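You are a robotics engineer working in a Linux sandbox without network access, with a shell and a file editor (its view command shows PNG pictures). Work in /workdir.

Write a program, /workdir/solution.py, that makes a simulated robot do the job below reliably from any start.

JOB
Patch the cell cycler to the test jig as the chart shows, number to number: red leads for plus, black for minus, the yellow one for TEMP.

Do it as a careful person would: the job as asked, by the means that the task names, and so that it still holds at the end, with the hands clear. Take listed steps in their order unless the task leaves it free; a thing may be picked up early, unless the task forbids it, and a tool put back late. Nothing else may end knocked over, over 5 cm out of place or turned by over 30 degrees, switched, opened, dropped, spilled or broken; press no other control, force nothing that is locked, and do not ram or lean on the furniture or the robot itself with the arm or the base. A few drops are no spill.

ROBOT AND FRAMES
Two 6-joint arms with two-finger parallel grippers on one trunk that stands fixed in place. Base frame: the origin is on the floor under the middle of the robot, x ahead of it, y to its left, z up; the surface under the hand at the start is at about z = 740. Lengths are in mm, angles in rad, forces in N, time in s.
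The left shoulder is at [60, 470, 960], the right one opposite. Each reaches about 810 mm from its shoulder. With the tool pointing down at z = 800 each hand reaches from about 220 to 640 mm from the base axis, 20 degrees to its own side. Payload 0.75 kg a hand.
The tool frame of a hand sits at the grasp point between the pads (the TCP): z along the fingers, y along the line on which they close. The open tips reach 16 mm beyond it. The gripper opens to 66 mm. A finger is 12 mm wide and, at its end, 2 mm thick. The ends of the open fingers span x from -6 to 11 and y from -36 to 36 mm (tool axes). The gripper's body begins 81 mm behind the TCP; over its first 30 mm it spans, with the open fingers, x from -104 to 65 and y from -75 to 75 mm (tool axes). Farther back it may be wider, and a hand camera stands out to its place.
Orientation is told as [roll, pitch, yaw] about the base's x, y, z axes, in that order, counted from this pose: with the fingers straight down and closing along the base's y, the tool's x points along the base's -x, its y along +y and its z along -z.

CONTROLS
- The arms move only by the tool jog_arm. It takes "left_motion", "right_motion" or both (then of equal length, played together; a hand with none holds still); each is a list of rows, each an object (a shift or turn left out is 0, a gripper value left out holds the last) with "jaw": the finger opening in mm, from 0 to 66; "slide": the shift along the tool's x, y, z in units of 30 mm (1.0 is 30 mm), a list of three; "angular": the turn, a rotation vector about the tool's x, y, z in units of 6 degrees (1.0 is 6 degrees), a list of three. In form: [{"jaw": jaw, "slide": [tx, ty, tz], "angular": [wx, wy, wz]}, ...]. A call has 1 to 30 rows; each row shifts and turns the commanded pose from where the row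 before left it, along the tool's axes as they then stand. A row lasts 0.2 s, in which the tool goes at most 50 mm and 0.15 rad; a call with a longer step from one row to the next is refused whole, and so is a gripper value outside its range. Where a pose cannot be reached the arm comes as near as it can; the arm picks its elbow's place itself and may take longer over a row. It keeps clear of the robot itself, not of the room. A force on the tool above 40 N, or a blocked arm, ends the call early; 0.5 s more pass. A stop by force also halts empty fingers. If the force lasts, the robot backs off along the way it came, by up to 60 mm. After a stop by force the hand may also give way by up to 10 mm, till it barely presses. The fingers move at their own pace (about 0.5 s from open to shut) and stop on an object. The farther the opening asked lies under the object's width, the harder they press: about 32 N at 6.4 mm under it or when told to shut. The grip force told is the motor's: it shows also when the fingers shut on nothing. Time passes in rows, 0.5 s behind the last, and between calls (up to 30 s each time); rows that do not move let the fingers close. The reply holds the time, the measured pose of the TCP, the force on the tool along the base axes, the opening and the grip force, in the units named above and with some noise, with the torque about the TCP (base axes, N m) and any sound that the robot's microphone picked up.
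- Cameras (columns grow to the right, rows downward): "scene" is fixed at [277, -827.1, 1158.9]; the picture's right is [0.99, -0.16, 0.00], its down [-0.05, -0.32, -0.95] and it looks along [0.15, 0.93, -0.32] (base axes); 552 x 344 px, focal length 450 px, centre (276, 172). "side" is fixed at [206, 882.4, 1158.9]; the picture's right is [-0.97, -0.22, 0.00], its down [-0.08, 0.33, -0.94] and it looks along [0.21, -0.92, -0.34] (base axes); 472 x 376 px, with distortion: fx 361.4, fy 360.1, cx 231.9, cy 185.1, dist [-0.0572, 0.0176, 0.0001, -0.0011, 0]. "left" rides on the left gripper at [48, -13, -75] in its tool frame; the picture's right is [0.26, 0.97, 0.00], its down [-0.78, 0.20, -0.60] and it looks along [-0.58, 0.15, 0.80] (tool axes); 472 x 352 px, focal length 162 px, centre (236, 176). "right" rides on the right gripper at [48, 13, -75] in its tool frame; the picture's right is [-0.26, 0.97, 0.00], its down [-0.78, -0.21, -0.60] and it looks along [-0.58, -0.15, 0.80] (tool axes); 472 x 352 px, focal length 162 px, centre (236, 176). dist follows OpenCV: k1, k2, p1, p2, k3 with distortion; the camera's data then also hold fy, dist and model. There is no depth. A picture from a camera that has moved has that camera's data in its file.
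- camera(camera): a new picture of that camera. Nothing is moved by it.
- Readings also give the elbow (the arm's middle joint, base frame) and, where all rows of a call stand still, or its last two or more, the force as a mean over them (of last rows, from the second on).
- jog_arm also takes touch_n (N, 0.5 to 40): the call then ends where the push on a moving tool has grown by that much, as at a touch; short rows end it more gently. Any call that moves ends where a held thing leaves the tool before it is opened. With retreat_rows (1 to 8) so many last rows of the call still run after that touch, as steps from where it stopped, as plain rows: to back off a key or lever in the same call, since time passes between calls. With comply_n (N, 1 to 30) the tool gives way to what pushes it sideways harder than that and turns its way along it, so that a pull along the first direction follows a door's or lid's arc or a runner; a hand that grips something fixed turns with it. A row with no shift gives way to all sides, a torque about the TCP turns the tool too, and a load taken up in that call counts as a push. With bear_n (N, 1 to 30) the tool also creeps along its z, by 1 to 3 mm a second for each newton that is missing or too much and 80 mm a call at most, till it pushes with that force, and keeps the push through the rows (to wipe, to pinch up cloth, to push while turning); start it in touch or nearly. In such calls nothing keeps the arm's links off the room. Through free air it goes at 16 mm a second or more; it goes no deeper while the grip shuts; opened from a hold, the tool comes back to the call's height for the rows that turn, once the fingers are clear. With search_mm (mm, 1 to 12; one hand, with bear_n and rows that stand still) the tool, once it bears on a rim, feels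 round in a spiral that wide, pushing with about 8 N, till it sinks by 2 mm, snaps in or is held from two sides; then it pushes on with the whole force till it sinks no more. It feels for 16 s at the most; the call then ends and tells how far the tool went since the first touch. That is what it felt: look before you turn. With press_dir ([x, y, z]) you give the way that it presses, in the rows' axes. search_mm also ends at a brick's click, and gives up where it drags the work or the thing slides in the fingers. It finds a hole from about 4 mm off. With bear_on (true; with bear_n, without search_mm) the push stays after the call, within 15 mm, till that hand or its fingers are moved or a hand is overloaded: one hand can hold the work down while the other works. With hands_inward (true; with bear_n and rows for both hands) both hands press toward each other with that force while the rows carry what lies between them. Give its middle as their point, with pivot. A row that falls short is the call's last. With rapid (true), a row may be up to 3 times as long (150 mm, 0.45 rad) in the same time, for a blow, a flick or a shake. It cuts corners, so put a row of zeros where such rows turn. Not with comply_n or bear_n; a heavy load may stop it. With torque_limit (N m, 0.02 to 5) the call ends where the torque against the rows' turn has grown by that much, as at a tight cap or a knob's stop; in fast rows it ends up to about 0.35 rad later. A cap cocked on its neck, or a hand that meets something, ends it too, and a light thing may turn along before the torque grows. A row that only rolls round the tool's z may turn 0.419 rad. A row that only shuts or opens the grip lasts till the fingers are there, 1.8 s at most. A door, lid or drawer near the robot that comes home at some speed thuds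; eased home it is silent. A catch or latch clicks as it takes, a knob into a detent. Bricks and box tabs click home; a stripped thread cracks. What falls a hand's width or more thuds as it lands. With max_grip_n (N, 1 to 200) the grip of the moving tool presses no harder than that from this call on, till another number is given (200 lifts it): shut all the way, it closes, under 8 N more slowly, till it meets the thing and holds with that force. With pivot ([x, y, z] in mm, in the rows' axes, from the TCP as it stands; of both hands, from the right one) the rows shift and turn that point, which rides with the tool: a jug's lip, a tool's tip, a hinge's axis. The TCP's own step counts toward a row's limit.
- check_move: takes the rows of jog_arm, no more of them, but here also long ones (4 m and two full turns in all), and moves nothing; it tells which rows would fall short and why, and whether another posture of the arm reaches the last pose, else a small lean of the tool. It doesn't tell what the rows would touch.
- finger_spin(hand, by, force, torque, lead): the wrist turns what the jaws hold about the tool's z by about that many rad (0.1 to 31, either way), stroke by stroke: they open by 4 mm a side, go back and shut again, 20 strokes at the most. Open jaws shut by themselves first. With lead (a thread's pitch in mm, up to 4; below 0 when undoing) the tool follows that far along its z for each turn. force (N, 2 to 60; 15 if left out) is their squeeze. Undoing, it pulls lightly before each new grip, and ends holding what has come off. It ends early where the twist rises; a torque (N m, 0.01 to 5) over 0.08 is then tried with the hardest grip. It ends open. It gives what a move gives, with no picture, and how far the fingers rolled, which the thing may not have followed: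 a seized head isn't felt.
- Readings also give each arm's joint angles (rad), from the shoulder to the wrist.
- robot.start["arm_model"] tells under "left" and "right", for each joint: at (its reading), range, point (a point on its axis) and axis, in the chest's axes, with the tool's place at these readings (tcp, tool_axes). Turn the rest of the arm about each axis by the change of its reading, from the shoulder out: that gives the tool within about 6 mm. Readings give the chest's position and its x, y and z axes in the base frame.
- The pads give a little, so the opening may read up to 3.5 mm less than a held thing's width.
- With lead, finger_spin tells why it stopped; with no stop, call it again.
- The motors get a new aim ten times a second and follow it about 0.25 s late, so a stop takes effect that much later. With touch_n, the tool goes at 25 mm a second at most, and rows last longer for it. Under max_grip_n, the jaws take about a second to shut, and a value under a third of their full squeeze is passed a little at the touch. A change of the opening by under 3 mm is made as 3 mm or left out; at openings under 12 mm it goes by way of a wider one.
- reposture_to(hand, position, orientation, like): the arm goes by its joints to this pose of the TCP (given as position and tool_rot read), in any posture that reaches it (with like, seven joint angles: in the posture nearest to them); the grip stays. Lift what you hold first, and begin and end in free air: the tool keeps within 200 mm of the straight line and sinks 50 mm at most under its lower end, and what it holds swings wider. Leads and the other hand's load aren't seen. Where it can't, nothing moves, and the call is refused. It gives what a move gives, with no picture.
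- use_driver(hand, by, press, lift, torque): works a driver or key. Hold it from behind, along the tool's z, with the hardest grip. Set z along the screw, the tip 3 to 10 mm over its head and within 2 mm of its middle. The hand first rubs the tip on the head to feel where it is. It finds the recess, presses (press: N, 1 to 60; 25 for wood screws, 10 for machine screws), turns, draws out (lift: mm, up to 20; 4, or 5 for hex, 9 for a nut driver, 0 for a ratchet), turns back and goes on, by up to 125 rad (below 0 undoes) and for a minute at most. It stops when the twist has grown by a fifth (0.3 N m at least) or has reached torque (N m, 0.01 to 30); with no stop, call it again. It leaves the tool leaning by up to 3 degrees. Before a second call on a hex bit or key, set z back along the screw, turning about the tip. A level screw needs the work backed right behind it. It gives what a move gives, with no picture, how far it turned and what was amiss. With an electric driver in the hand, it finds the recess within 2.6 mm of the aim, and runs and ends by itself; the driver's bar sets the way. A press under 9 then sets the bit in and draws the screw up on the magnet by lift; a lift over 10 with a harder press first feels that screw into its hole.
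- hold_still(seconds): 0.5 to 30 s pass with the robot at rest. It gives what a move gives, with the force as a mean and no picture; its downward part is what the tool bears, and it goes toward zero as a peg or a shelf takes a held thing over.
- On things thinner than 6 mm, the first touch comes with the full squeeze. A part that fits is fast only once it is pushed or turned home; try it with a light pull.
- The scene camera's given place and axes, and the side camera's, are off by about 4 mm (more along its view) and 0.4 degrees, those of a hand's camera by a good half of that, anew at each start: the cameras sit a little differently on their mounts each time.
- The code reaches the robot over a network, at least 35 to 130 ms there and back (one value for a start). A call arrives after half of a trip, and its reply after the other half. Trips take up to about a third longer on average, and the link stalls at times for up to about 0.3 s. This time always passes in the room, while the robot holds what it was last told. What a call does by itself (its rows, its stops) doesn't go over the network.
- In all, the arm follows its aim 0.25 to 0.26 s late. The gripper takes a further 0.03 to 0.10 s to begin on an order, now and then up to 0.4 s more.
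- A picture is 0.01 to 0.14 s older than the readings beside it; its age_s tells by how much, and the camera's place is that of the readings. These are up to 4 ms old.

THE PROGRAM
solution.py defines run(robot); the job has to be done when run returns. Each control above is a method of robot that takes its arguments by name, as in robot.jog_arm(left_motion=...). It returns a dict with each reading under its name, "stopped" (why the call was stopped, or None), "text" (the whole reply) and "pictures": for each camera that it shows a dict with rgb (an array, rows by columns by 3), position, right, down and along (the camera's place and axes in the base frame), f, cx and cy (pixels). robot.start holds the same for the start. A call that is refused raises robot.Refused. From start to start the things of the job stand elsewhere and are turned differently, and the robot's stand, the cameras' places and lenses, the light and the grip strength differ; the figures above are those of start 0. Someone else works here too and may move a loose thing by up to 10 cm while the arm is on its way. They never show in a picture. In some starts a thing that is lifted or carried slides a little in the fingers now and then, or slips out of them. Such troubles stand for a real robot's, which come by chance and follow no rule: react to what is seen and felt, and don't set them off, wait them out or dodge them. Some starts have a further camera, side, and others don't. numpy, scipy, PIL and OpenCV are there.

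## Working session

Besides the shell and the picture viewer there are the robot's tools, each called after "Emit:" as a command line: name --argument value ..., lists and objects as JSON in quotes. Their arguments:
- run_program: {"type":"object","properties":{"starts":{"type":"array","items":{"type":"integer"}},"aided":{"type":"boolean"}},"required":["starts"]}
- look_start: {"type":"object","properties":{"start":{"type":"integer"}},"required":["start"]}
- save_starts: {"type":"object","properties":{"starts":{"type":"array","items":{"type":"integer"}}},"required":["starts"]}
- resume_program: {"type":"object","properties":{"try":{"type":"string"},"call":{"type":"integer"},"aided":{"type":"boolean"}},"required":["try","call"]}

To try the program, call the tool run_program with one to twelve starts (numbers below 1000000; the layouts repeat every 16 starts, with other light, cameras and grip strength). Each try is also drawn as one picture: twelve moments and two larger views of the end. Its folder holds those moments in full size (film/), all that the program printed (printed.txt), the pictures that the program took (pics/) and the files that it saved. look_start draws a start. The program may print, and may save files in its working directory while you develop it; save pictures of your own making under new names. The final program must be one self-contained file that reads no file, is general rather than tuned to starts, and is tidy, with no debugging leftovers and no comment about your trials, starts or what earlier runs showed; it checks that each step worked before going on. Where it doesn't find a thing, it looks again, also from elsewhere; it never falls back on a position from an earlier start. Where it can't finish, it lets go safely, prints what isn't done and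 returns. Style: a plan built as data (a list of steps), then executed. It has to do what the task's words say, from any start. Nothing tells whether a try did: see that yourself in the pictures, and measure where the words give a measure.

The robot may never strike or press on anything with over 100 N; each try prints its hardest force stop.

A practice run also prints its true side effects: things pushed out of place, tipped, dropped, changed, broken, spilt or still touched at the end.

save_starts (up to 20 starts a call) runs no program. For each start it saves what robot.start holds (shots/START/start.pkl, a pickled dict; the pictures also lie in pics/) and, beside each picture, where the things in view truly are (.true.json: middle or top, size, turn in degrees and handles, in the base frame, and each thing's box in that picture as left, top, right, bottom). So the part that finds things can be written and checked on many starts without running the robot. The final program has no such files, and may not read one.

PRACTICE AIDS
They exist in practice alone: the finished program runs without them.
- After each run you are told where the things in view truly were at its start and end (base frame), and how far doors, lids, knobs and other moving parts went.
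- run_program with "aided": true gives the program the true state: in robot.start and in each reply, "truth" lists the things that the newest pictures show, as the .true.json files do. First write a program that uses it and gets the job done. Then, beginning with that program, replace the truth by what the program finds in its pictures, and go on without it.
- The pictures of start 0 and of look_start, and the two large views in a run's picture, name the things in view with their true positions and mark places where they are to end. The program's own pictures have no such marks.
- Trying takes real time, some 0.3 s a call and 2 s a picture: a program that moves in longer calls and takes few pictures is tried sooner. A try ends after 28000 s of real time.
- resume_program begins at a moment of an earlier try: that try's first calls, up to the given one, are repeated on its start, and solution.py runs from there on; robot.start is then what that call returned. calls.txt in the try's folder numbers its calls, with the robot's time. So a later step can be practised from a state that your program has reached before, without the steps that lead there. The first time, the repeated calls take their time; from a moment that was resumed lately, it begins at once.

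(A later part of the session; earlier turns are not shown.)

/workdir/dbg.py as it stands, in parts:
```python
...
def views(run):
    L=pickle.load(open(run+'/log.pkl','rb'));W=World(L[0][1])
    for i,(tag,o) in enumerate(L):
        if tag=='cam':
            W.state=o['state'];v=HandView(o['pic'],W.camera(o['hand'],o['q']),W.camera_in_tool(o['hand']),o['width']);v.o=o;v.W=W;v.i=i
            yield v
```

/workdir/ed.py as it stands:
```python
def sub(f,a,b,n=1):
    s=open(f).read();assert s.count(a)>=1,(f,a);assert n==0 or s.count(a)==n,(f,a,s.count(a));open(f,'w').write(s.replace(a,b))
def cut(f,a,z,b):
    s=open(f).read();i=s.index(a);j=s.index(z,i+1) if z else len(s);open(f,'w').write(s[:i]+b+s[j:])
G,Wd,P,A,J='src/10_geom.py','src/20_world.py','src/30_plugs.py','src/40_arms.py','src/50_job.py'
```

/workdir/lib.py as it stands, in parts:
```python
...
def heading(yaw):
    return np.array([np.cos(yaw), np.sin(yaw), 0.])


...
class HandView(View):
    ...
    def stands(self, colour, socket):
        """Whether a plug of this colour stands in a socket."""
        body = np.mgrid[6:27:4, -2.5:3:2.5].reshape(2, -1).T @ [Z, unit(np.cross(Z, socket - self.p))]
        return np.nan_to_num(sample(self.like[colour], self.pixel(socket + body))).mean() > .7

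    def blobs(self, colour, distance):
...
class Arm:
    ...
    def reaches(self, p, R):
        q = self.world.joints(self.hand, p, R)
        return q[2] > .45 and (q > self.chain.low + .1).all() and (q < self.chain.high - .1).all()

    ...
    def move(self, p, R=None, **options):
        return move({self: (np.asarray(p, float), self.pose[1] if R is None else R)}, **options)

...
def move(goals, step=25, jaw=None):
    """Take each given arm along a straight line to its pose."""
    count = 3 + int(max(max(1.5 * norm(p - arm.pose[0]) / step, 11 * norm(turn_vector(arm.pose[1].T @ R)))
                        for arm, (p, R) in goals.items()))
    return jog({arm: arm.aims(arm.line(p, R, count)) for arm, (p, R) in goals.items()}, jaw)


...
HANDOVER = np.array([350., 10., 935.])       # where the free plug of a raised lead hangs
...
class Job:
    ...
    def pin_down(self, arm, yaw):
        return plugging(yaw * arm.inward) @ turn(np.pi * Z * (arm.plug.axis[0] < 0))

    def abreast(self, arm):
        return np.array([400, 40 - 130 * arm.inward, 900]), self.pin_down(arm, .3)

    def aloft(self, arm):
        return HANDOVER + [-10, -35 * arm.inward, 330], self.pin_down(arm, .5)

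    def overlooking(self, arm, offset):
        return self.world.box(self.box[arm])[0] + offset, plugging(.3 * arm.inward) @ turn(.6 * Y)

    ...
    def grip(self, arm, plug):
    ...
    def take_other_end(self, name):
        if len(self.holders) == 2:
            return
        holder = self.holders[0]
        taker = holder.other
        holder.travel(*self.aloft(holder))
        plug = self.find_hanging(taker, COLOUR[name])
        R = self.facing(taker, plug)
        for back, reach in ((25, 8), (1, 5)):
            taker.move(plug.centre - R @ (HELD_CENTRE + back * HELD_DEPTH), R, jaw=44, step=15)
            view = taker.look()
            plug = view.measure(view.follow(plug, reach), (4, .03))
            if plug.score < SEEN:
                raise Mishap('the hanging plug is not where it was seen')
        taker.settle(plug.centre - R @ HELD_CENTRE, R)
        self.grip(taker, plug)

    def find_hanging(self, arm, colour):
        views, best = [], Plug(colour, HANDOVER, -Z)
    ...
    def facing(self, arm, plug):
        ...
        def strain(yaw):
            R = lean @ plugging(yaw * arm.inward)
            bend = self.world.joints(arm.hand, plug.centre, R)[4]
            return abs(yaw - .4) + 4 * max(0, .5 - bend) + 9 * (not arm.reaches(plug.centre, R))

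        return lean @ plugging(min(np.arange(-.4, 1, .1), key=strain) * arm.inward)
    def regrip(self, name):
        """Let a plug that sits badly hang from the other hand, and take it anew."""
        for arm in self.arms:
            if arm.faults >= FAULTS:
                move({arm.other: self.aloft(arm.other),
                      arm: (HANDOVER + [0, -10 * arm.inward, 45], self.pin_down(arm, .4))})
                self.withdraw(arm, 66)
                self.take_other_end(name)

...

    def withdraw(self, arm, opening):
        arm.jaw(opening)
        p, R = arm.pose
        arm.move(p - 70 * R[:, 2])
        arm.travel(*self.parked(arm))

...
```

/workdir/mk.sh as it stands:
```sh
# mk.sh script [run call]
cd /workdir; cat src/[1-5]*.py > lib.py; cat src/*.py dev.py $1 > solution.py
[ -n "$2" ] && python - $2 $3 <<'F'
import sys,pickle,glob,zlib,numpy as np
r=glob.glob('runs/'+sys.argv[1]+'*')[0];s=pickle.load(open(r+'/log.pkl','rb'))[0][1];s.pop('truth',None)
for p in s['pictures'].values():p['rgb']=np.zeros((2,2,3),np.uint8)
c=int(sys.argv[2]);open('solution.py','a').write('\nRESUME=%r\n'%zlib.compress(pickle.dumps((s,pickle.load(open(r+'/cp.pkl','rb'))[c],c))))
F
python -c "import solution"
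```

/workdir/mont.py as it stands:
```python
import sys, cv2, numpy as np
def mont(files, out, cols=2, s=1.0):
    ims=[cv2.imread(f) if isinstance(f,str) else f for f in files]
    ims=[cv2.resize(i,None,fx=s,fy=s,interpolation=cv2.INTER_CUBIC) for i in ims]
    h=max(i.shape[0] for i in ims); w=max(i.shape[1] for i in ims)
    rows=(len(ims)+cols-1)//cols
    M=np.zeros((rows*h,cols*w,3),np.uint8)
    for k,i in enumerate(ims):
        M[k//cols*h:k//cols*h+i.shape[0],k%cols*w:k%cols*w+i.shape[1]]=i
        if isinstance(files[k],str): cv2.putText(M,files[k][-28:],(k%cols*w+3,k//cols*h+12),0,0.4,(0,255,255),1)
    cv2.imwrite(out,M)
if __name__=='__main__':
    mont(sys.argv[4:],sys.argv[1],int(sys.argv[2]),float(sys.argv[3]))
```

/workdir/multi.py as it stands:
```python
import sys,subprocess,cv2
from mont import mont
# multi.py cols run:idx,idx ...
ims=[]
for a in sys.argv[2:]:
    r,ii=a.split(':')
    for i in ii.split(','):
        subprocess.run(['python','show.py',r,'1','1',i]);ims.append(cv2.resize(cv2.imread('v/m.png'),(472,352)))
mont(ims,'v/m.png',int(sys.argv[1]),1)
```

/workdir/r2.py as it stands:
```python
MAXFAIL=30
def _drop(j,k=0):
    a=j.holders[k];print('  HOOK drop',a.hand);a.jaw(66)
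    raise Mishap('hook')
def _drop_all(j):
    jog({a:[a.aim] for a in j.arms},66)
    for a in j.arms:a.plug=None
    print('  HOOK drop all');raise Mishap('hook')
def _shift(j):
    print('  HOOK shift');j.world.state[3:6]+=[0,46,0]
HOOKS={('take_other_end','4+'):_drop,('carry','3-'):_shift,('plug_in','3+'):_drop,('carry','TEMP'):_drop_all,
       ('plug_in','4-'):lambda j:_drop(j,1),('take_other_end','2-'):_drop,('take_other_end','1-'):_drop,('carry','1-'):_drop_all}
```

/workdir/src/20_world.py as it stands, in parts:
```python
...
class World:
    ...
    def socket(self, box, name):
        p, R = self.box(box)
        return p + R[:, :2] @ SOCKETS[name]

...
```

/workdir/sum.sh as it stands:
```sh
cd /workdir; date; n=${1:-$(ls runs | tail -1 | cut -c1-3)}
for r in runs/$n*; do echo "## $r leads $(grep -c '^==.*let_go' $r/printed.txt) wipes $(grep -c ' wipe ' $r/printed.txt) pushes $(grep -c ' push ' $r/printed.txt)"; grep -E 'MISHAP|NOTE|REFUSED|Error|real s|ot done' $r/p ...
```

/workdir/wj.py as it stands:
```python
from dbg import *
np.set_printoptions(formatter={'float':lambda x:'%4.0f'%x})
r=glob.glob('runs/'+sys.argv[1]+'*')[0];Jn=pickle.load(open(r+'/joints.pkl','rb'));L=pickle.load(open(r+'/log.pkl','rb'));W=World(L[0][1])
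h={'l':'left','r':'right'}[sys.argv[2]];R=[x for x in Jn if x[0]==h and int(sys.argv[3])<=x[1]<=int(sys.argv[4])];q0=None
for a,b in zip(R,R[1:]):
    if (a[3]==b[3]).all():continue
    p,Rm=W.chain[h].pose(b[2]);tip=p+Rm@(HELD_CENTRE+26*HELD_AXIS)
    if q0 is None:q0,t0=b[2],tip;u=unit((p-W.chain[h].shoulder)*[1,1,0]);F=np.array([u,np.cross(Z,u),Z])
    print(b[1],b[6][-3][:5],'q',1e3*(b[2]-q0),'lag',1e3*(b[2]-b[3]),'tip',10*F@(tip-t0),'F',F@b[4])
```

Emit:
run_program --starts '[7,2,4,6]'

```text
start 7: the program ran to its end; ended at 910 s after 516 calls; force stops 7, the hardest at 40 N; side effects: patch yellow lead is still touched; picture: runs/034_start7/film.png
truly, at the start (base frame, mm): red lead middle [291.0, 320.0, 742.0]; red plug middle [406.0, 328.0, 746.0], turned 85.0 degrees; red plug middle [403.0, 295.0, 746.0], turned 85.0 degrees; black lead middle [312.0, 248.0, 742.0]; black plug middle [425.0, 264.0, 746.0], turned 90.0 degrees; black plug middle [425.0, 232.0, 746.0], turned 90.0 degrees; red lead middle [307.0, 183.0, 742.0]; red plug middle [420.0, 200.0, 746.0], turned 90.0 degrees; red plug middle [420.0, 167.0, 746.0], turned 90.0 degrees; black lead middle [308.0, 114.0, 743.0]; black plug middle [418.0, 136.0, 746.0], turned 89.0 degrees; black plug middle [424.0, 102.0, 746.0], turned 93.0 degrees; yellow lead middle [261.0, 95.0, 743.0]; yellow plug middle [370.0, 59.0, 746.0], turned 68.0 degrees; yellow plug middle [356.0, 31.0, 746.0], turned 64.0 degrees; red lead middle [350.0, -20.0, 742.0]
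truly, at the end (base frame, mm): red lead middle [612.0, 101.0, 847.0]; red plug middle [597.0, -41.0, 794.0], turned -51.0 degrees; red plug middle [552.0, 231.0, 819.0], turned -85.0 degrees; black lead middle [312.0, 247.0, 742.0]; black plug middle [425.0, 264.0, 746.0], turned 94.0 degrees; black plug middle [425.0, 232.0, 746.0], turned 90.0 degrees; red lead middle [613.0, 147.0, 844.0]; red plug middle [596.0, 5.0, 794.0], turned -46.0 degrees; red plug middle [552.0, 277.0, 819.0], turned -82.0 degrees; black lead middle [318.0, 69.0, 744.0]; black plug middle [423.0, 114.0, 746.0], turned -63.0 degrees; black plug middle [425.0, 85.0, 746.0], turned -94.0 degrees; yellow lead middle [267.0, 311.0, 976.0]; yellow plug middle [259.0, 276.0, 845.0], turned 83.0 degrees; yellow plug middle [282.0, 334.0, 894.0], turned -49.0 degrees; red lead middle [608.0, 53.0, 848.0]

start 2: the program ran to its end; ended at 1839 s after 1099 calls; force stops 1, the hardest at 40 N; side effects: none; picture: runs/034_start2/film.png
truly, at the start (base frame, mm): red lead middle [318.0, 293.0, 742.0]; red plug middle [427.0, 329.0, 746.0], turned 100.0 degrees; red plug middle [433.0, 296.0, 746.0], turned 100.0 degrees; black lead middle [321.0, 242.0, 742.0]; black plug middle [434.0, 260.0, 746.0], turned 91.0 degrees; black plug middle [435.0, 227.0, 746.0], turned 91.0 degrees; red lead middle [297.0, 183.0, 742.0]; red plug middle [411.0, 197.0, 746.0], turned 89.0 degrees; red plug middle [410.0, 164.0, 746.0], turned 89.0 degrees; black lead middle [307.0, 109.0, 742.0]; black plug middle [419.0, 131.0, 746.0], turned 93.0 degrees; black plug middle [421.0, 98.0, 746.0], turned 93.0 degrees; yellow lead middle [290.0, 37.0, 742.0]; yellow plug middle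 [401.0, 65.0, 746.0], turned 96.0 degrees; yellow plug middle [404.0, 32.0, 746.0], turned 96.0 degrees; red lead middle [312.0, -16.0, 742.0]
truly, at the end (base frame, mm): red lead middle [566.0, 54.0, 830.0]; red plug middle [550.0, -90.0, 794.0], turned -37.0 degrees; red plug middle [552.0, 185.0, 819.0], turned -176.0 degrees; black lead middle [546.0, 46.0, 850.0]; black plug middle [508.0, -93.0, 794.0], turned -47.0 degrees; black plug middle [510.0, 185.0, 819.0], turned -92.0 degrees; red lead middle [587.0, 96.0, 834.0]; red plug middle [547.0, -44.0, 794.0], turned -48.0 degrees; red plug middle [552.0, 231.0, 819.0], turned -86.0 degrees; black lead middle [546.0, 0.0, 851.0]; black plug middle [512.0, -139.0, 794.0], turned -47.0 degrees; black plug middle [510.0, 139.0, 819.0], turned -96.0 degrees; yellow lead middle [548.0, -41.0, 837.0]; yellow plug middle [535.0, -183.0, 794.0], turned -48.0 degrees; yellow plug middle [530.0, 93.0, 819.0], turned 141.0 degrees; red lead middle [585.0, 142.0, 833.0]

start 4: the program ran to its end; ended at 1595 s after 994 calls; force stops 1, the hardest at 40 N; side effects: none; picture: runs/034_start4/film.png
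truly, at the start (base frame, mm): red lead middle [324.0, 311.0, 742.0]; red plug middle [437.0, 331.0, 746.0], turned 92.0 degrees; red plug middle [438.0, 298.0, 746.0], turned 92.0 degrees; black lead middle [312.0, 248.0, 742.0]; black plug middle [425.0, 264.0, 746.0], turned 90.0 degrees; black plug middle [425.0, 232.0, 746.0], turned 90.0 degrees; red lead middle [277.0, 181.0, 742.0]; red plug middle [390.0, 202.0, 746.0], turned 92.0 degrees; red plug middle [391.0, 169.0, 746.0], turned 92.0 degrees; black lead middle [277.0, 121.0, 742.0]; black plug middle [390.0, 139.0, 746.0], turned 91.0 degrees; black plug middle [390.0, 106.0, 746.0], turned 91.0 degrees; yellow lead middle [313.0, 58.0, 742.0]; yellow plug middle [426.0, 75.0, 746.0], turned 90.0 degrees; yellow plug middle [426.0, 43.0, 746.0], turned 90.0 degrees; red lead middle [312.0, -16.0, 742.0]
truly, at the end (base frame, mm): red lead middle [564.0, 54.0, 830.0]; red plug middle [542.0, -87.0, 794.0], turned -45.0 degrees; red plug middle [552.0, 185.0, 819.0], turned -178.0 degrees; black lead middle [543.0, 46.0, 853.0]; black plug middle [500.0, -87.0, 794.0], turned -48.0 degrees; black plug middle [510.0, 185.0, 819.0], turned -92.0 degrees; red lead middle [585.0, 96.0, 836.0]; red plug middle [541.0, -40.0, 794.0], turned -25.0 degrees; red plug middle [552.0, 231.0, 819.0], turned -102.0 degrees; black lead middle [544.0, 1.0, 852.0]; black plug middle [501.0, -133.0, 795.0], turned -42.0 degrees; black plug middle [510.0, 139.0, 819.0], turned -96.0 degrees; yellow lead middle [519.0, -42.0, 823.0]; yellow plug middle [530.0, 93.0, 819.0], turned -132.0 degrees; yellow plug middle [522.0, -179.0, 794.0], turned 90.0 degrees; red lead middle [586.0, 142.0, 833.0]

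start 6: the program ran to its end; ended at 1736 s after 979 calls; force stops 1, the hardest at 40 N; side effects: none; picture: runs/034_start6/film.png
truly, at the start (base frame, mm): red lead middle [276.0, 321.0, 742.0]; red plug middle [390.0, 334.0, 746.0], turned 88.0 degrees; red plug middle [389.0, 301.0, 746.0], turned 88.0 degrees; black lead middle [292.0, 260.0, 742.0]; black plug middle [407.0, 263.0, 746.0], turned 83.0 degrees; black plug middle [403.0, 230.0, 746.0], turned 83.0 degrees; red lead middle [310.0, 176.0, 742.0]; red plug middle [423.0, 195.0, 746.0], turned 91.0 degrees; red plug middle [424.0, 162.0, 746.0], turned 91.0 degrees; black lead middle [324.0, 120.0, 742.0]; black plug middle [438.0, 132.0, 746.0], turned 87.0 degrees; black plug middle [436.0, 99.0, 746.0], turned 87.0 degrees; yellow lead middle [325.0, 50.0, 742.0]; yellow plug middle [438.0, 66.0, 746.0], turned 90.0 degrees; yellow plug middle [438.0, 33.0, 746.0], turned 90.0 degrees; red lead middle [297.0, -24.0, 742.0]
truly, at the end (base frame, mm): red lead middle [586.0, 55.0, 832.0]; red plug middle [574.0, -83.0, 794.0], turned -48.0 degrees; red plug middle [552.0, 185.0, 819.0], turned -159.0 degrees; black lead middle [560.0, 53.0, 859.0]; black plug middle [533.0, -77.0, 794.0], turned -53.0 degrees; black plug middle [510.0, 185.0, 819.0], turned -93.0 degrees; red lead middle [607.0, 100.0, 850.0]; red plug middle [581.0, -38.0, 794.0], turned -50.0 degrees; red plug middle [552.0, 231.0, 819.0], turned -85.0 degrees; black lead middle [558.0, 8.0, 852.0]; black plug middle [526.0, -122.0, 794.0], turned -49.0 degrees; black plug middle [510.0, 139.0, 819.0], turned -107.0 degrees; yellow lead middle [527.0, -41.0, 813.0]; yellow plug middle [530.0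, 93.0, 819.0], turned -132.0 degrees; yellow plug middle [539.0, -171.0, 794.0], turned 107.0 degrees; red lead middle [608.0, 150.0, 831.0]
```

```bash
cd /workdir && sh sum.sh 034 60 | grep -v -E 'thud|hook'
```

```text
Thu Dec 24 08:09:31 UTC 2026
## runs/034_start2 leads 8 wipes 21 pushes 17
  NOTE 414 jog_arm stopped in row 15 (right hand): the force on the tool passed its limit at 40 N (the readings are from after the stop) (hand on the other arm) []
MISHAP TEMP 416 417 TEMP: stopped in row 15 (right hand): the force on the tool passed its limit at 40 N (the readings are from after the stop) (hand on the other arm)
  REFUSED reposture_to it found no way there; nothing moved
  REFUSED reposture_to it found no way there; nothing moved
MISHAP TEMP 432 433 TEMP: the hanging plug is not where it was seen
MISHAP TEMP 447 448 TEMP: the hanging plug is not where it was seen
MISHAP 1- 952 953 1-: the fingers missed the plug
MISHAP 1- 973 974 1-: the fingers missed the plug
  NOTE 995 jog_arm stopped in row 14 (right hand): the arm was blocked (hand on the other arm) []
  REFUSED reposture_to it found no way there; nothing moved
  REFUSED reposture_to it found no way there; nothing moved
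MISHAP 1- 995 996 1-: stopped in row 14 (right hand): the arm was blocked (hand on the other arm)
  REFUSED reposture_to it found no way there; nothing moved
  REFUSED reposture_to it found no way there; nothing moved
MISHAP 1- 1043 1044 1-: a plug has shifted in the fingers
MISHAP 1- 1068 1069 1-: the hanging plug is not where it was seen
Not done: no plug in 1- of the cycler, 1- of the jig
real s 2048
## runs/034_start4 leads 9 wipes 19 pushes 18
  NOTE 416 jog_arm stopped in row 13 (right hand): the force on the tool passed its limit at 40 N (the readings are from after the stop) (hand on the other arm) []
MISHAP TEMP 418 419 TEMP: stopped in row 13 (right hand): the force on the tool passed its limit at 40 N (the readings are from after the stop) (hand on the other arm)
  NOTE 877 jog_arm None ["left hand out of reach, : row 2 (row 2: the arm would meet the robot's body; short by 3.0 mm and 0.0 rad)"]
  NOTE 880 jog_arm None ["left hand out of reach, : row 1 (row 1: the arm would meet the robot's body; short by 4.0 mm and 0.0 rad)"]
  NOTE 883 jog_arm None ["left hand out of reach, : row 1 (row 1: the arm would meet the robot's body; short by 5.0 mm and 0.0 rad)"]
  NOTE 886 jog_arm None ["left hand out of reach, : row 1 (row 1: the arm would meet the robot's body; short by 5.0 mm and 0.0 rad)"]
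  NOTE 889 jog_arm None ["left hand out of reach, : row 1 (row 1: the arm would meet the robot's body; short by 7.0 mm and 0.0 rad)"]
  NOTE 906 jog_arm stopped in row 15 (right hand): the arm was blocked (hand on the other arm) []
  REFUSED reposture_to it found no way there; nothing moved
MISHAP 1- 907 908 1-: stopped in row 15 (right hand): the arm was blocked (hand on the other arm)
Not done: no plug in 1+ of the jig
real s 1838
## runs/034_start6 leads 9 wipes 19 pushes 18
  NOTE 414 jog_arm stopped in row 13 (right hand): the force on the tool passed its limit at 40 N (the readings are from after the stop) (hand on the other arm) []
MISHAP TEMP 416 417 TEMP: stopped in row 13 (right hand): the force on the tool passed its limit at 40 N (the readings are from after the stop) (hand on the other arm)
MISHAP 1- 845 846 1-: the hanging plug is not where it was seen
  NOTE 866 jog_arm stopped in row 13 (right hand): the arm was blocked (hand on the other arm) []
MISHAP 1- 868 869 1-: stopped in row 13 (right hand): the arm was blocked (hand on the other arm)
MISHAP 1- 904 905 1-: a plug has shifted in the fingers
real s 1946
## runs/034_start7 leads 4 wipes 9 pushes 8
  NOTE 413 jog_arm stopped in row 15 (right hand): the force on the tool passed its limit at 40 N (the readings are from after the stop) (hand on the other arm) []
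MISHAP TEMP 415 416 TEMP: stopped in row 15 (right hand): the force on the tool passed its limit at 40 N (the readings are from after the stop) (hand on the other arm)
MISHAP TEMP 433 434 TEMP: the hanging plug is not where it was seen
  NOTE 457 jog_arm stopped in row 24 (right hand): the force on the tool passed its limit at 40 N (the readings are from after the stop) []
MISHAP TEMP 459 460 TEMP: stopped in row 24 (right hand): the force on the tool passed its limit at 40 N (the readings are from after the stop)
  NOTE 465 jog_arm stopped in row 8 (left hand): the force on the tool passed its limit at 40 N (the readings are from after the stop) []
MISHAP TEMP 467 468 TEMP: stopped in row 8 (left hand): the force on the tool passed its limit at 40 N (the readings are from after the stop)
  NOTE 473 jog_arm stopped in row 7 (right hand): the force on the tool passed its limit at 40 N (the readings are from after the stop) []
MISHAP TEMP 475 476 TEMP: stopped in row 7 (right hand): the force on the tool passed its limit at 40 N (the readings are from after the stop)
  NOTE 482 jog_arm stopped in row 12 (right hand): the arm was blocked (hand on something outside) []
MISHAP TEMP 484 485 TEMP: stopped in row 12 (right hand): the arm was blocked (hand on something outside)
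  NOTE 490 jog_arm stopped in row 7 (left hand): the force on the tool passed its limit at 40 N (the readings are from after the stop) []
MISHAP TEMP 492 493 TEMP: stopped in row 7 (left hand): the force on the tool passed its limit at 40 N (the readings are from after the stop)
  NOTE 499 jog_arm stopped in row 4 (right hand): the force on the tool passed its limit at 40 N (the readings are from after the stop) []
MISHAP TEMP 501 502 TEMP: stopped in row 4 (right hand): the force on the tool passed its limit at 40 N (the readings are from after the stop)
  NOTE 507 jog_arm stopped in row 7 (right hand): the force on the tool passed its limit at 40 N (the readings are from after the stop) []
MISHAP TEMP 509 510 TEMP: stopped in row 7 (right hand): the force on the tool passed its limit at 40 N (the readings are from after the stop)
Not done: no plug in 1- of the cycler, 2- of the cycler, 3- of the cycler, 4- of the cycler, TEMP of the cycler, 1- of the jig, 2- of the jig, 3- of the jig, 4- of the ji
real s 1104
```

```bash
cd /workdir && grep -B12 -A22 'NOTE 413' runs/034_start7/printed.txt | grep -v -E 'follow|settle|wipe|push|check|^$' | cut -c1-150; python wj.py 034_start6 r 410 418 | cut -c1-150;  python multi.py 4 034_start6:416,417,-1,-4 034_start7:416,460,468,485 034_start4:-3,-4,-5,-6
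```

```text
  lying 385 [([384, -35, 746], -165, 1.24), ([343, 151, 746], -103, 0.76), ([490, 53, 746], 65, 0.59)]
  lying 391 [([340, 138, 746], -104, 1.28), ([385, -35, 746], -163, 1.34)]
  lying 393 [([339, 138, 746], -104, 1.17)]
  lying 395 [([340, 137, 746], -104, 1.24)]
  grip left (array([-4.3,  0. , 15.3,  0. , 31.1]), 1.24) 10.2
== TEMP take_other_end 401 402
  hang 404 [349.    4.8 924.6] [-0.5  2.1] 1.21 [] 0.2
  grip right (array([ 9.6,  0. ,  3.4, -0. , -0.3]), 1.38) 10.2
== TEMP regrip 412 413
  NOTE 413 jog_arm stopped in row 15 (right hand): the force on the tool passed its limit at 40 N (the readings are from after the stop) (hand on the 
MISHAP TEMP 415 416 TEMP: stopped in row 15 (right hand): the force on the tool passed its limit at 40 N (the readings are from after the stop) (hand 
== TEMP recover 417 418
== TEMP take_lead 421 422
== TEMP take_other_end 421 422
== TEMP regrip 421 422
  hang 429 [368.9  -2.8 954.5] [-24.7  27. ] 1.09 [] 0.2
MISHAP TEMP 433 434 TEMP: the hanging plug is not where it was seen
== TEMP recover 435 436
== TEMP take_lead 441 442
== TEMP take_other_end 441 442
  hang 444 [372.1 -11.1 953.1] [-24.5  26.4] 1.08 [] 0.2
  grip left (array([13.3,  0. ,  3.4, -0. ,  1.9]), 1.24) 10.2
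== TEMP regrip 456 457
== TEMP carry 456 457
  NOTE 457 jog_arm stopped in row 24 (right hand): the force on the tool passed its limit at 40 N (the readings are from after the stop); the commande
412 settl q [   0    0    0    0    0    0] lag [  -3    3   19    1    1    0] tip [   0    0    0] F [  -7   -0   -1]
414 move q [  73 -165 -108 -294  400 -184] lag [-129   79  474  165 -318  374] tip [-472 -291  994] F [  -1    0    0]
416 jog q [  73 -164 -108 -293  402 -182] lag [  -0   22    6    2    2    3] tip [-476 -293  988] F [  -3   -1   -1]Traceback (most recent call last):
  File "/workdir/show.py", line 18, in <module>
    else:v=View(o['pic']);P=[]
                ~^^^^^^^
KeyError: 'pic'
```

View /workdir/v/m.png

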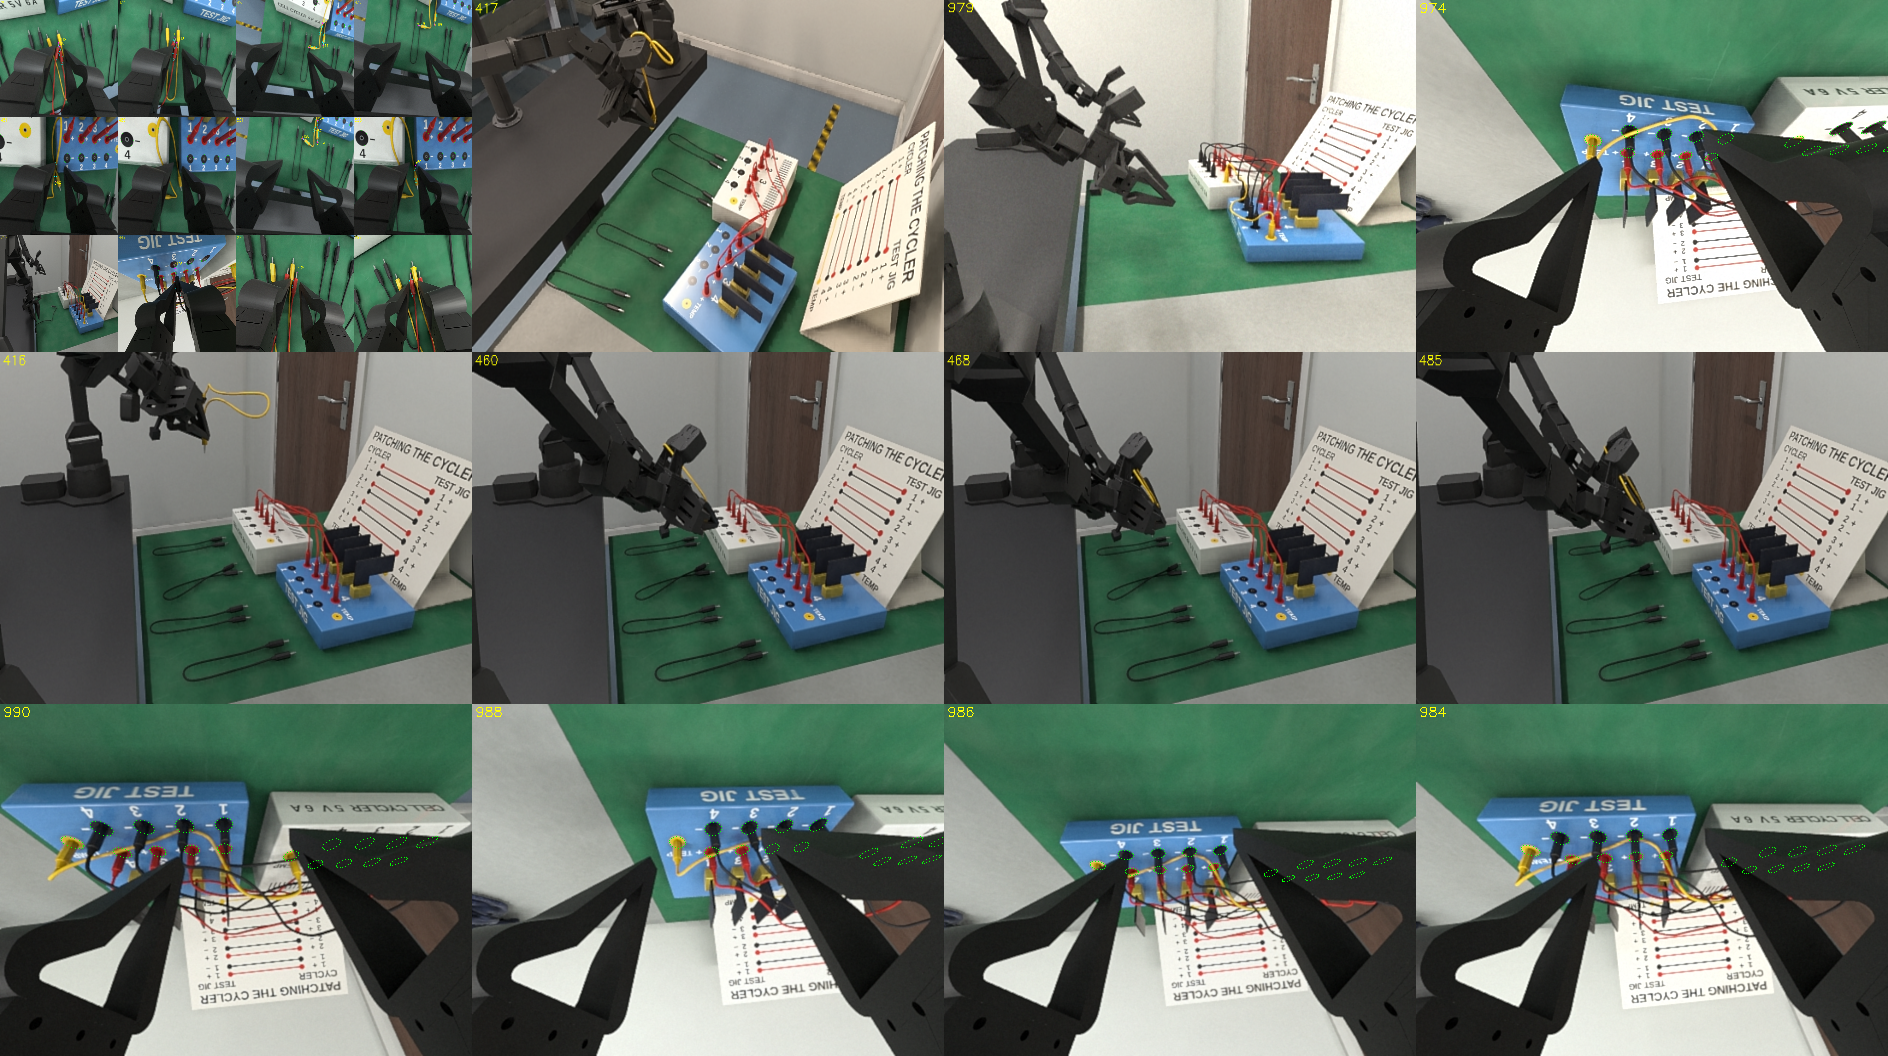

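```bash
cd /workdir && cat > e8.py <<'EOF'
from ed import *
sub(J,"""        if len(self.holders) == 2:
            move({arm: self.abreast(arm) for arm in self.arms})

    def withdraw""","""
    def withdraw""")
sub(J,"""                move({arm.other: self.aloft""","""                move({each: self.abreast(each) for each in self.arms})
                move({arm.other: self.aloft""")
sub(J,"np.array([400, 40 - 130 * arm.inward, 900])","np.array([380, 10 - 120 * arm.inward, 950])")
sub(J,"""        self.grip(taker, plug)
""","""        self.grip(taker, plug)
        taker.move(*self.below(taker))
""")
sub(J,"""                move({arm.other: self.aloft(arm.other),
                      arm: (HANDOVER + [0, -10 * arm.inward, 45], self.pin_down(arm, .4))})
""","""                move({arm: self.below(arm), arm.other: self.aloft(arm.other)})
""")
sub(J,"""    def overlooking""","""    def below(self, arm):
        \"\"\"Under the raised hand and a little behind it, so that the cable runs in front of the gripper.\"\"\"
        return HANDOVER + [-30, -10 * arm.inward, 45], self.pin_down(arm, .4)

    def overlooking""")
sub(J,"""            return abs(yaw - .4) + 4 * max(0, .5 - bend) + 9 * (not arm.reaches(plug.centre, R))
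""","""            over_cable = -plug.axis @ heading(yaw * arm.inward)
            return (abs(yaw - .4) + 4 * max(0, .5 - bend) + 4 * max(0, over_cable - .12)
                    + 9 * (not arm.reaches(plug.centre, R)))
""")
sub(P,".mean() > .7\n",".mean() > .55\n")
EOF
python e8.py; sh mk.sh r2.py; python - <<'EOF'
from dbg import *
for v in views('runs/034_start4'):
    if v.o['where']=='inspect' and v.o['hand']=='right':print(v.i,v.stands('red',v.W.socket('jig','1+')))
EOF
```

```text
982 False
984 False
986 False
988 False
990 True
```

Emit:
run_program --starts '[7,2,5,10]'

```text
start 7: the program ran to its end; ended at 1818 s after 1019 calls; force stops 0; side effects: none; picture: runs/035_start7/film.png
truly, at the start (base frame, mm): red lead middle [291.0, 320.0, 742.0]; red plug middle [406.0, 328.0, 746.0], turned 85.0 degrees; red plug middle [403.0, 295.0, 746.0], turned 85.0 degrees; black lead middle [312.0, 248.0, 742.0]; black plug middle [425.0, 264.0, 746.0], turned 90.0 degrees; black plug middle [425.0, 232.0, 746.0], turned 90.0 degrees; red lead middle [307.0, 183.0, 742.0]; red plug middle [420.0, 200.0, 746.0], turned 90.0 degrees; red plug middle [420.0, 167.0, 746.0], turned 90.0 degrees; black lead middle [308.0, 114.0, 743.0]; black plug middle [418.0, 136.0, 746.0], turned 89.0 degrees; black plug middle [424.0, 102.0, 746.0], turned 93.0 degrees; yellow lead middle [261.0, 95.0, 743.0]; yellow plug middle [370.0, 59.0, 746.0], turned 68.0 degrees; yellow plug middle [356.0, 31.0, 746.0], turned 64.0 degrees; red lead middle [350.0, -20.0, 742.0]
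truly, at the end (base frame, mm): red lead middle [612.0, 100.0, 852.0]; red plug middle [597.0, -41.0, 794.0], turned -48.0 degrees; red plug middle [552.0, 231.0, 819.0], turned -85.0 degrees; black lead middle [568.0, 6.0, 853.0]; black plug middle [557.0, -133.0, 795.0], turned -53.0 degrees; black plug middle [510.0, 139.0, 819.0], turned -97.0 degrees; red lead middle [612.0, 146.0, 850.0]; red plug middle [596.0, 5.0, 794.0], turned -46.0 degrees; red plug middle [552.0, 277.0, 819.0], turned -84.0 degrees; black lead middle [527.0, 141.0, 844.0]; black plug middle [554.0, 4.0, 794.0], turned 63.0 degrees; black plug middle [509.0, 277.0, 819.0], turned 148.0 degrees; yellow lead middle [586.0, -40.0, 854.0]; yellow plug middle [577.0, -179.0, 794.0], turned -52.0 degrees; yellow plug middle [530.0, 93.0, 819.0], turned -149.0 degrees; red lead middle [612.0, 4.0, 857.0]

start 2: the program ran to its end; ended at 1858 s after 1066 calls; force stops 0; side effects: none; picture: runs/035_start2/film.png
truly, at the start (base frame, mm): red lead middle [318.0, 293.0, 742.0]; red plug middle [427.0, 329.0, 746.0], turned 100.0 degrees; red plug middle [433.0, 296.0, 746.0], turned 100.0 degrees; black lead middle [321.0, 242.0, 742.0]; black plug middle [434.0, 260.0, 746.0], turned 91.0 degrees; black plug middle [435.0, 227.0, 746.0], turned 91.0 degrees; red lead middle [297.0, 183.0, 742.0]; red plug middle [411.0, 197.0, 746.0], turned 89.0 degrees; red plug middle [410.0, 164.0, 746.0], turned 89.0 degrees; black lead middle [307.0, 109.0, 742.0]; black plug middle [419.0, 131.0, 746.0], turned 93.0 degrees; black plug middle [421.0, 98.0, 746.0], turned 93.0 degrees; yellow lead middle [290.0, 37.0, 742.0]; yellow plug middle [401.0, 65.0, 746.0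], turned 96.0 degrees; yellow plug middle [404.0, 32.0, 746.0], turned 96.0 degrees; red lead middle [312.0, -16.0, 742.0]
truly, at the end (base frame, mm): red lead middle [584.0, 44.0, 854.0]; red plug middle [550.0, -90.0, 794.0], turned -48.0 degrees; red plug middle [552.0, 185.0, 819.0], turned -123.0 degrees; black lead middle [545.0, 44.0, 852.0]; black plug middle [508.0, -93.0, 794.0], turned -40.0 degrees; black plug middle [510.0, 185.0, 819.0], turned -108.0 degrees; red lead middle [589.0, 94.0, 845.0]; red plug middle [547.0, -44.0, 794.0], turned -42.0 degrees; red plug middle [552.0, 231.0, 819.0], turned -87.0 degrees; black lead middle [546.0, 0.0, 852.0]; black plug middle [512.0, -139.0, 794.0], turned -51.0 degrees; black plug middle [510.0, 139.0, 819.0], turned -93.0 degrees; yellow lead middle [553.0, -48.0, 842.0]; yellow plug middle [535.0, -183.0, 794.0], turned -56.0 degrees; yellow plug middle [530.0, 93.0, 819.0], turned -167.0 degrees; red lead middle [587.0, 140.0, 840.0]

start 5: the program ran to its end; ended at 1676 s after 945 calls; force stops 0; side effects: none; picture: runs/035_start5/film.png
truly, at the start (base frame, mm): red lead middle [303.0, 323.0, 742.0]; red plug middle [417.0, 330.0, 746.0], turned 85.0 degrees; red plug middle [414.0, 297.0, 746.0], turned 85.0 degrees; black lead middle [312.0, 248.0, 742.0]; black plug middle [425.0, 264.0, 746.0], turned 90.0 degrees; black plug middle [425.0, 232.0, 746.0], turned 90.0 degrees; red lead middle [315.0, 179.0, 742.0]; red plug middle [428.0, 196.0, 746.0], turned 91.0 degrees; red plug middle [428.0, 164.0, 746.0], turned 91.0 degrees; black lead middle [314.0, 111.0, 742.0]; black plug middle [426.0, 132.0, 746.0], turned 92.0 degrees; black plug middle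 [428.0, 99.0, 746.0], turned 92.0 degrees; yellow lead middle [312.0, 50.0, 742.0]; yellow plug middle [425.0, 66.0, 746.0], turned 90.0 degrees; yellow plug middle [425.0, 34.0, 746.0], turned 90.0 degrees; red lead middle [311.0, -9.0, 742.0]
truly, at the end (base frame, mm): red lead middle [606.0, 58.0, 834.0]; red plug middle [589.0, -74.0, 794.0], turned -50.0 degrees; red plug middle [552.0, 185.0, 819.0], turned -121.0 degrees; black lead middle [565.0, 55.0, 865.0]; black plug middle [547.0, -73.0, 794.0], turned -52.0 degrees; black plug middle [510.0, 185.0, 819.0], turned -90.0 degrees; red lead middle [612.0, 107.0, 839.0]; red plug middle [590.0, -28.0, 794.0], turned -38.0 degrees; red plug middle [552.0, 231.0, 819.0], turned -101.0 degrees; black lead middle [568.0, 12.0, 852.0]; black plug middle [546.0, -119.0, 794.0], turned -46.0 degrees; black plug middle [510.0, 139.0, 819.0], turned -97.0 degrees; yellow lead middle [525.0, -34.0, 818.0]; yellow plug middle [530.0, 93.0, 819.0], turned 140.0 degrees; yellow plug middle [565.0, -166.0, 794.0], turned 10.0 degrees; red lead middle [612.0, 155.0, 835.0]

start 10: the program ran to its end; ended at 1750 s after 993 calls; force stops 0; side effects: none; picture: runs/035_start10/film.png
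truly, at the start (base frame, mm): red lead middle [323.0, 326.0, 742.0]; red plug middle [438.0, 331.0, 746.0], turned 84.0 degrees; red plug middle [435.0, 298.0, 746.0], turned 84.0 degrees; black lead middle [304.0, 255.0, 742.0]; black plug middle [418.0, 266.0, 746.0], turned 87.0 degrees; black plug middle [416.0, 233.0, 746.0], turned 87.0 degrees; red lead middle [298.0, 193.0, 742.0]; red plug middle [413.0, 196.0, 746.0], turned 83.0 degrees; red plug middle [409.0, 163.0, 746.0], turned 83.0 degrees; black lead middle [312.0, 116.0, 742.0]; black plug middle [425.0, 132.0, 746.0], turned 90.0 degrees; black plug middle [425.0, 100.0, 746.0], turned 90.0 degrees; yellow lead middle [303.0, 49.0, 742.0]; yellow plug middle [416.0, 67.0, 746.0], turned 91.0 degrees; yellow plug middle [417.0, 34.0, 746.0], turned 91.0 degrees; red lead middle [312.0, -16.0, 742.0]
truly, at the end (base frame, mm): red lead middle [582.0, 50.0, 833.0]; red plug middle [552.0, -85.0, 794.0], turned -48.0 degrees; red plug middle [552.0, 185.0, 819.0], turned -123.0 degrees; black lead middle [548.0, 48.0, 854.0]; black plug middle [510.0, -85.0, 794.0], turned -48.0 degrees; black plug middle [510.0, 185.0, 819.0], turned -93.0 degrees; red lead middle [592.0, 98.0, 838.0]; red plug middle [552.0, -39.0, 794.0], turned -43.0 degrees; red plug middle [552.0, 231.0, 819.0], turned -86.0 degrees; black lead middle [548.0, 2.0, 854.0]; black plug middle [510.0, -131.0, 794.0], turned -50.0 degrees; black plug middle [510.0, 139.0, 819.0], turned -106.0 degrees; yellow lead middle [561.0, -46.0, 859.0]; yellow plug middle [530.0, -177.0, 794.0], turned -71.0 degrees; yellow plug middle [530.0, 93.0, 819.0], turned -172.0 degrees; red lead middle [591.0, 144.0, 836.0]
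```

```bash
cd /workdir && sh sum.sh 035 60 | grep -v -E 'thud|hook'
```

```text
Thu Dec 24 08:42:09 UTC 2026
## runs/035_start10 leads 9 wipes 19 pushes 18
  NOTE 201 jog_arm None ['left hand out of reach, : row 5 (row 5: joint 4 at its end (1 is at the shoulder); short by 3.0 mm and 0.035 rad)']
  NOTE 204 jog_arm None ['left hand out of reach, : row 4 (row 4: joint 4 at its end (1 is at the shoulder); short by 5.0 mm and 0.035 rad)']
real s 1725
## runs/035_start2 leads 9 wipes 18 pushes 18
  NOTE 192 jog_arm None ['left hand out of reach, : row 6 (row 6: joint 4 at its end (1 is at the shoulder); short by 7.0 mm and 0.105 rad)']
  NOTE 195 jog_arm None ['left hand out of reach, : row 5 (row 5: joint 4 at its end (1 is at the shoulder); short by 4.0 mm and 0.035 rad)']
MISHAP 1- 776 777 1-: the fingers missed the plug
  NOTE 904 jog_arm None ['right hand out of reach, : row 12 (row 12: joint 6 at its end (1 is at the shoulder); short by 3.0 mm and 0.087 rad)']
  NOTE 908 jog_arm None ['right hand out of reach, : row 2 (row 2: joint 6 at its end (1 is at the shoulder); short by 6.0 mm and 0.052 rad)']
  NOTE 912 jog_arm None ['right hand out of reach, : row 2 (row 2: joint 6 at its end (1 is at the shoulder); short by 28.0 mm and 0.14 rad)']
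  NOTE 915 jog_arm None ['right hand out of reach, : row 1 (row 1: joint 6 at its end (1 is at the shoulder); short by 10.0 mm and 0.087 rad)']
  NOTE 920 jog_arm None ['right hand out of reach, : row 1 (row 1: joint 5 at its end (1 is at the shoulder); short by 12.0 mm and 0.14 rad)']
MISHAP 1- 923 924 1-: an arm did not follow its path
  NOTE 929 jog_arm None ['right hand out of reach, : row 3 (row 3: joint 5 at its end (1 is at the shoulder); short by 15.0 mm and 0.017 rad)']
  NOTE 940 jog_arm None ['right hand out of reach, : row 9 (row 9: joint 6 at its end (1 is at the shoulder); short by 2.0 mm and 0.087 rad)']
  NOTE 944 jog_arm None ['right hand out of reach, : row 2 (row 2: joint 6 at its end (1 is at the shoulder); short by 9.0 mm and 0.087 rad)']
  NOTE 948 jog_arm None ['right hand out of reach, : row 2 (row 2: joint 6 at its end (1 is at the shoulder); short by 29.0 mm and 0.14 rad)']
  NOTE 951 jog_arm None ['right hand out of reach, : row 1 (row 1: joint 6 at its end (1 is at the shoulder); short by 16.0 mm and 0.122 rad)']
  NOTE 954 jog_arm None ['right hand out of reach, : row 9 (row 9: joint 6 at its end (1 is at the shoulder); short by 12.0 mm and 0.105 rad)']
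MISHAP 1- 957 958 1-: an arm did not follow its path
  NOTE 973 jog_arm None ['right hand out of reach, : row 12 (row 12: joint 6 at its end (1 is at the shoulder); short by 3.0 mm and 0.07 rad)']
  NOTE 977 jog_arm None ['right hand out of reach, : row 2 (row 2: joint 6 at its end (1 is at the shoulder); short by 8.0 mm and 0.07 rad)']
  NOTE 981 jog_arm None ['right hand out of reach, : row 2 (row 2: joint 6 at its end (1 is at the shoulder); short by 27.0 mm and 0.122 rad)']
  NOTE 984 jog_arm None ['right hand out of reach, : row 1 (row 1: joint 6 at its end (1 is at the shoulder); short by 18.0 mm and 0.14 rad)']
  NOTE 989 jog_arm None ['right hand out of reach, : row 2 (row 2: joint 5 at its end (1 is at the shoulder); short by 6.0 mm and 0.052 rad)']
MISHAP 1- 992 993 1-: an arm did not follow its path
  NOTE 998 jog_arm None ['right hand out of reach, : row 6 (row 6: joint 5 at its end (1 is at the shoulder); short by 5.0 mm and 0.0 rad)']
real s 1702
## runs/035_start5 leads 9 wipes 19 pushes 18
  NOTE 197 jog_arm None ["left hand out of reach, : row 7 (row 7: the arm can't take that pose from this posture; short by 6.0 mm and 0.035 rad)"]
  NOTE 206 jog_arm None ["left hand out of reach, : row 5 (row 5: the arm can't take that pose from this posture; short by 8.0 mm and 0.035 rad)"]
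real s 1745
## runs/035_start7 leads 9 wipes 20 pushes 18
MISHAP 3+ 199 200 3+: the hanging plug is not where it was seen
MISHAP 4- 562 563 4-: the hanging plug is not where it was seen
  NOTE 950 jog_arm None ['right hand out of reach, : row 7 (row 7: joint 4 at its end (1 is at the shoulder); short by 16.0 mm and 0.07 rad)']
  REFUSED reposture_to it found no way there; nothing moved
real s 1827
```

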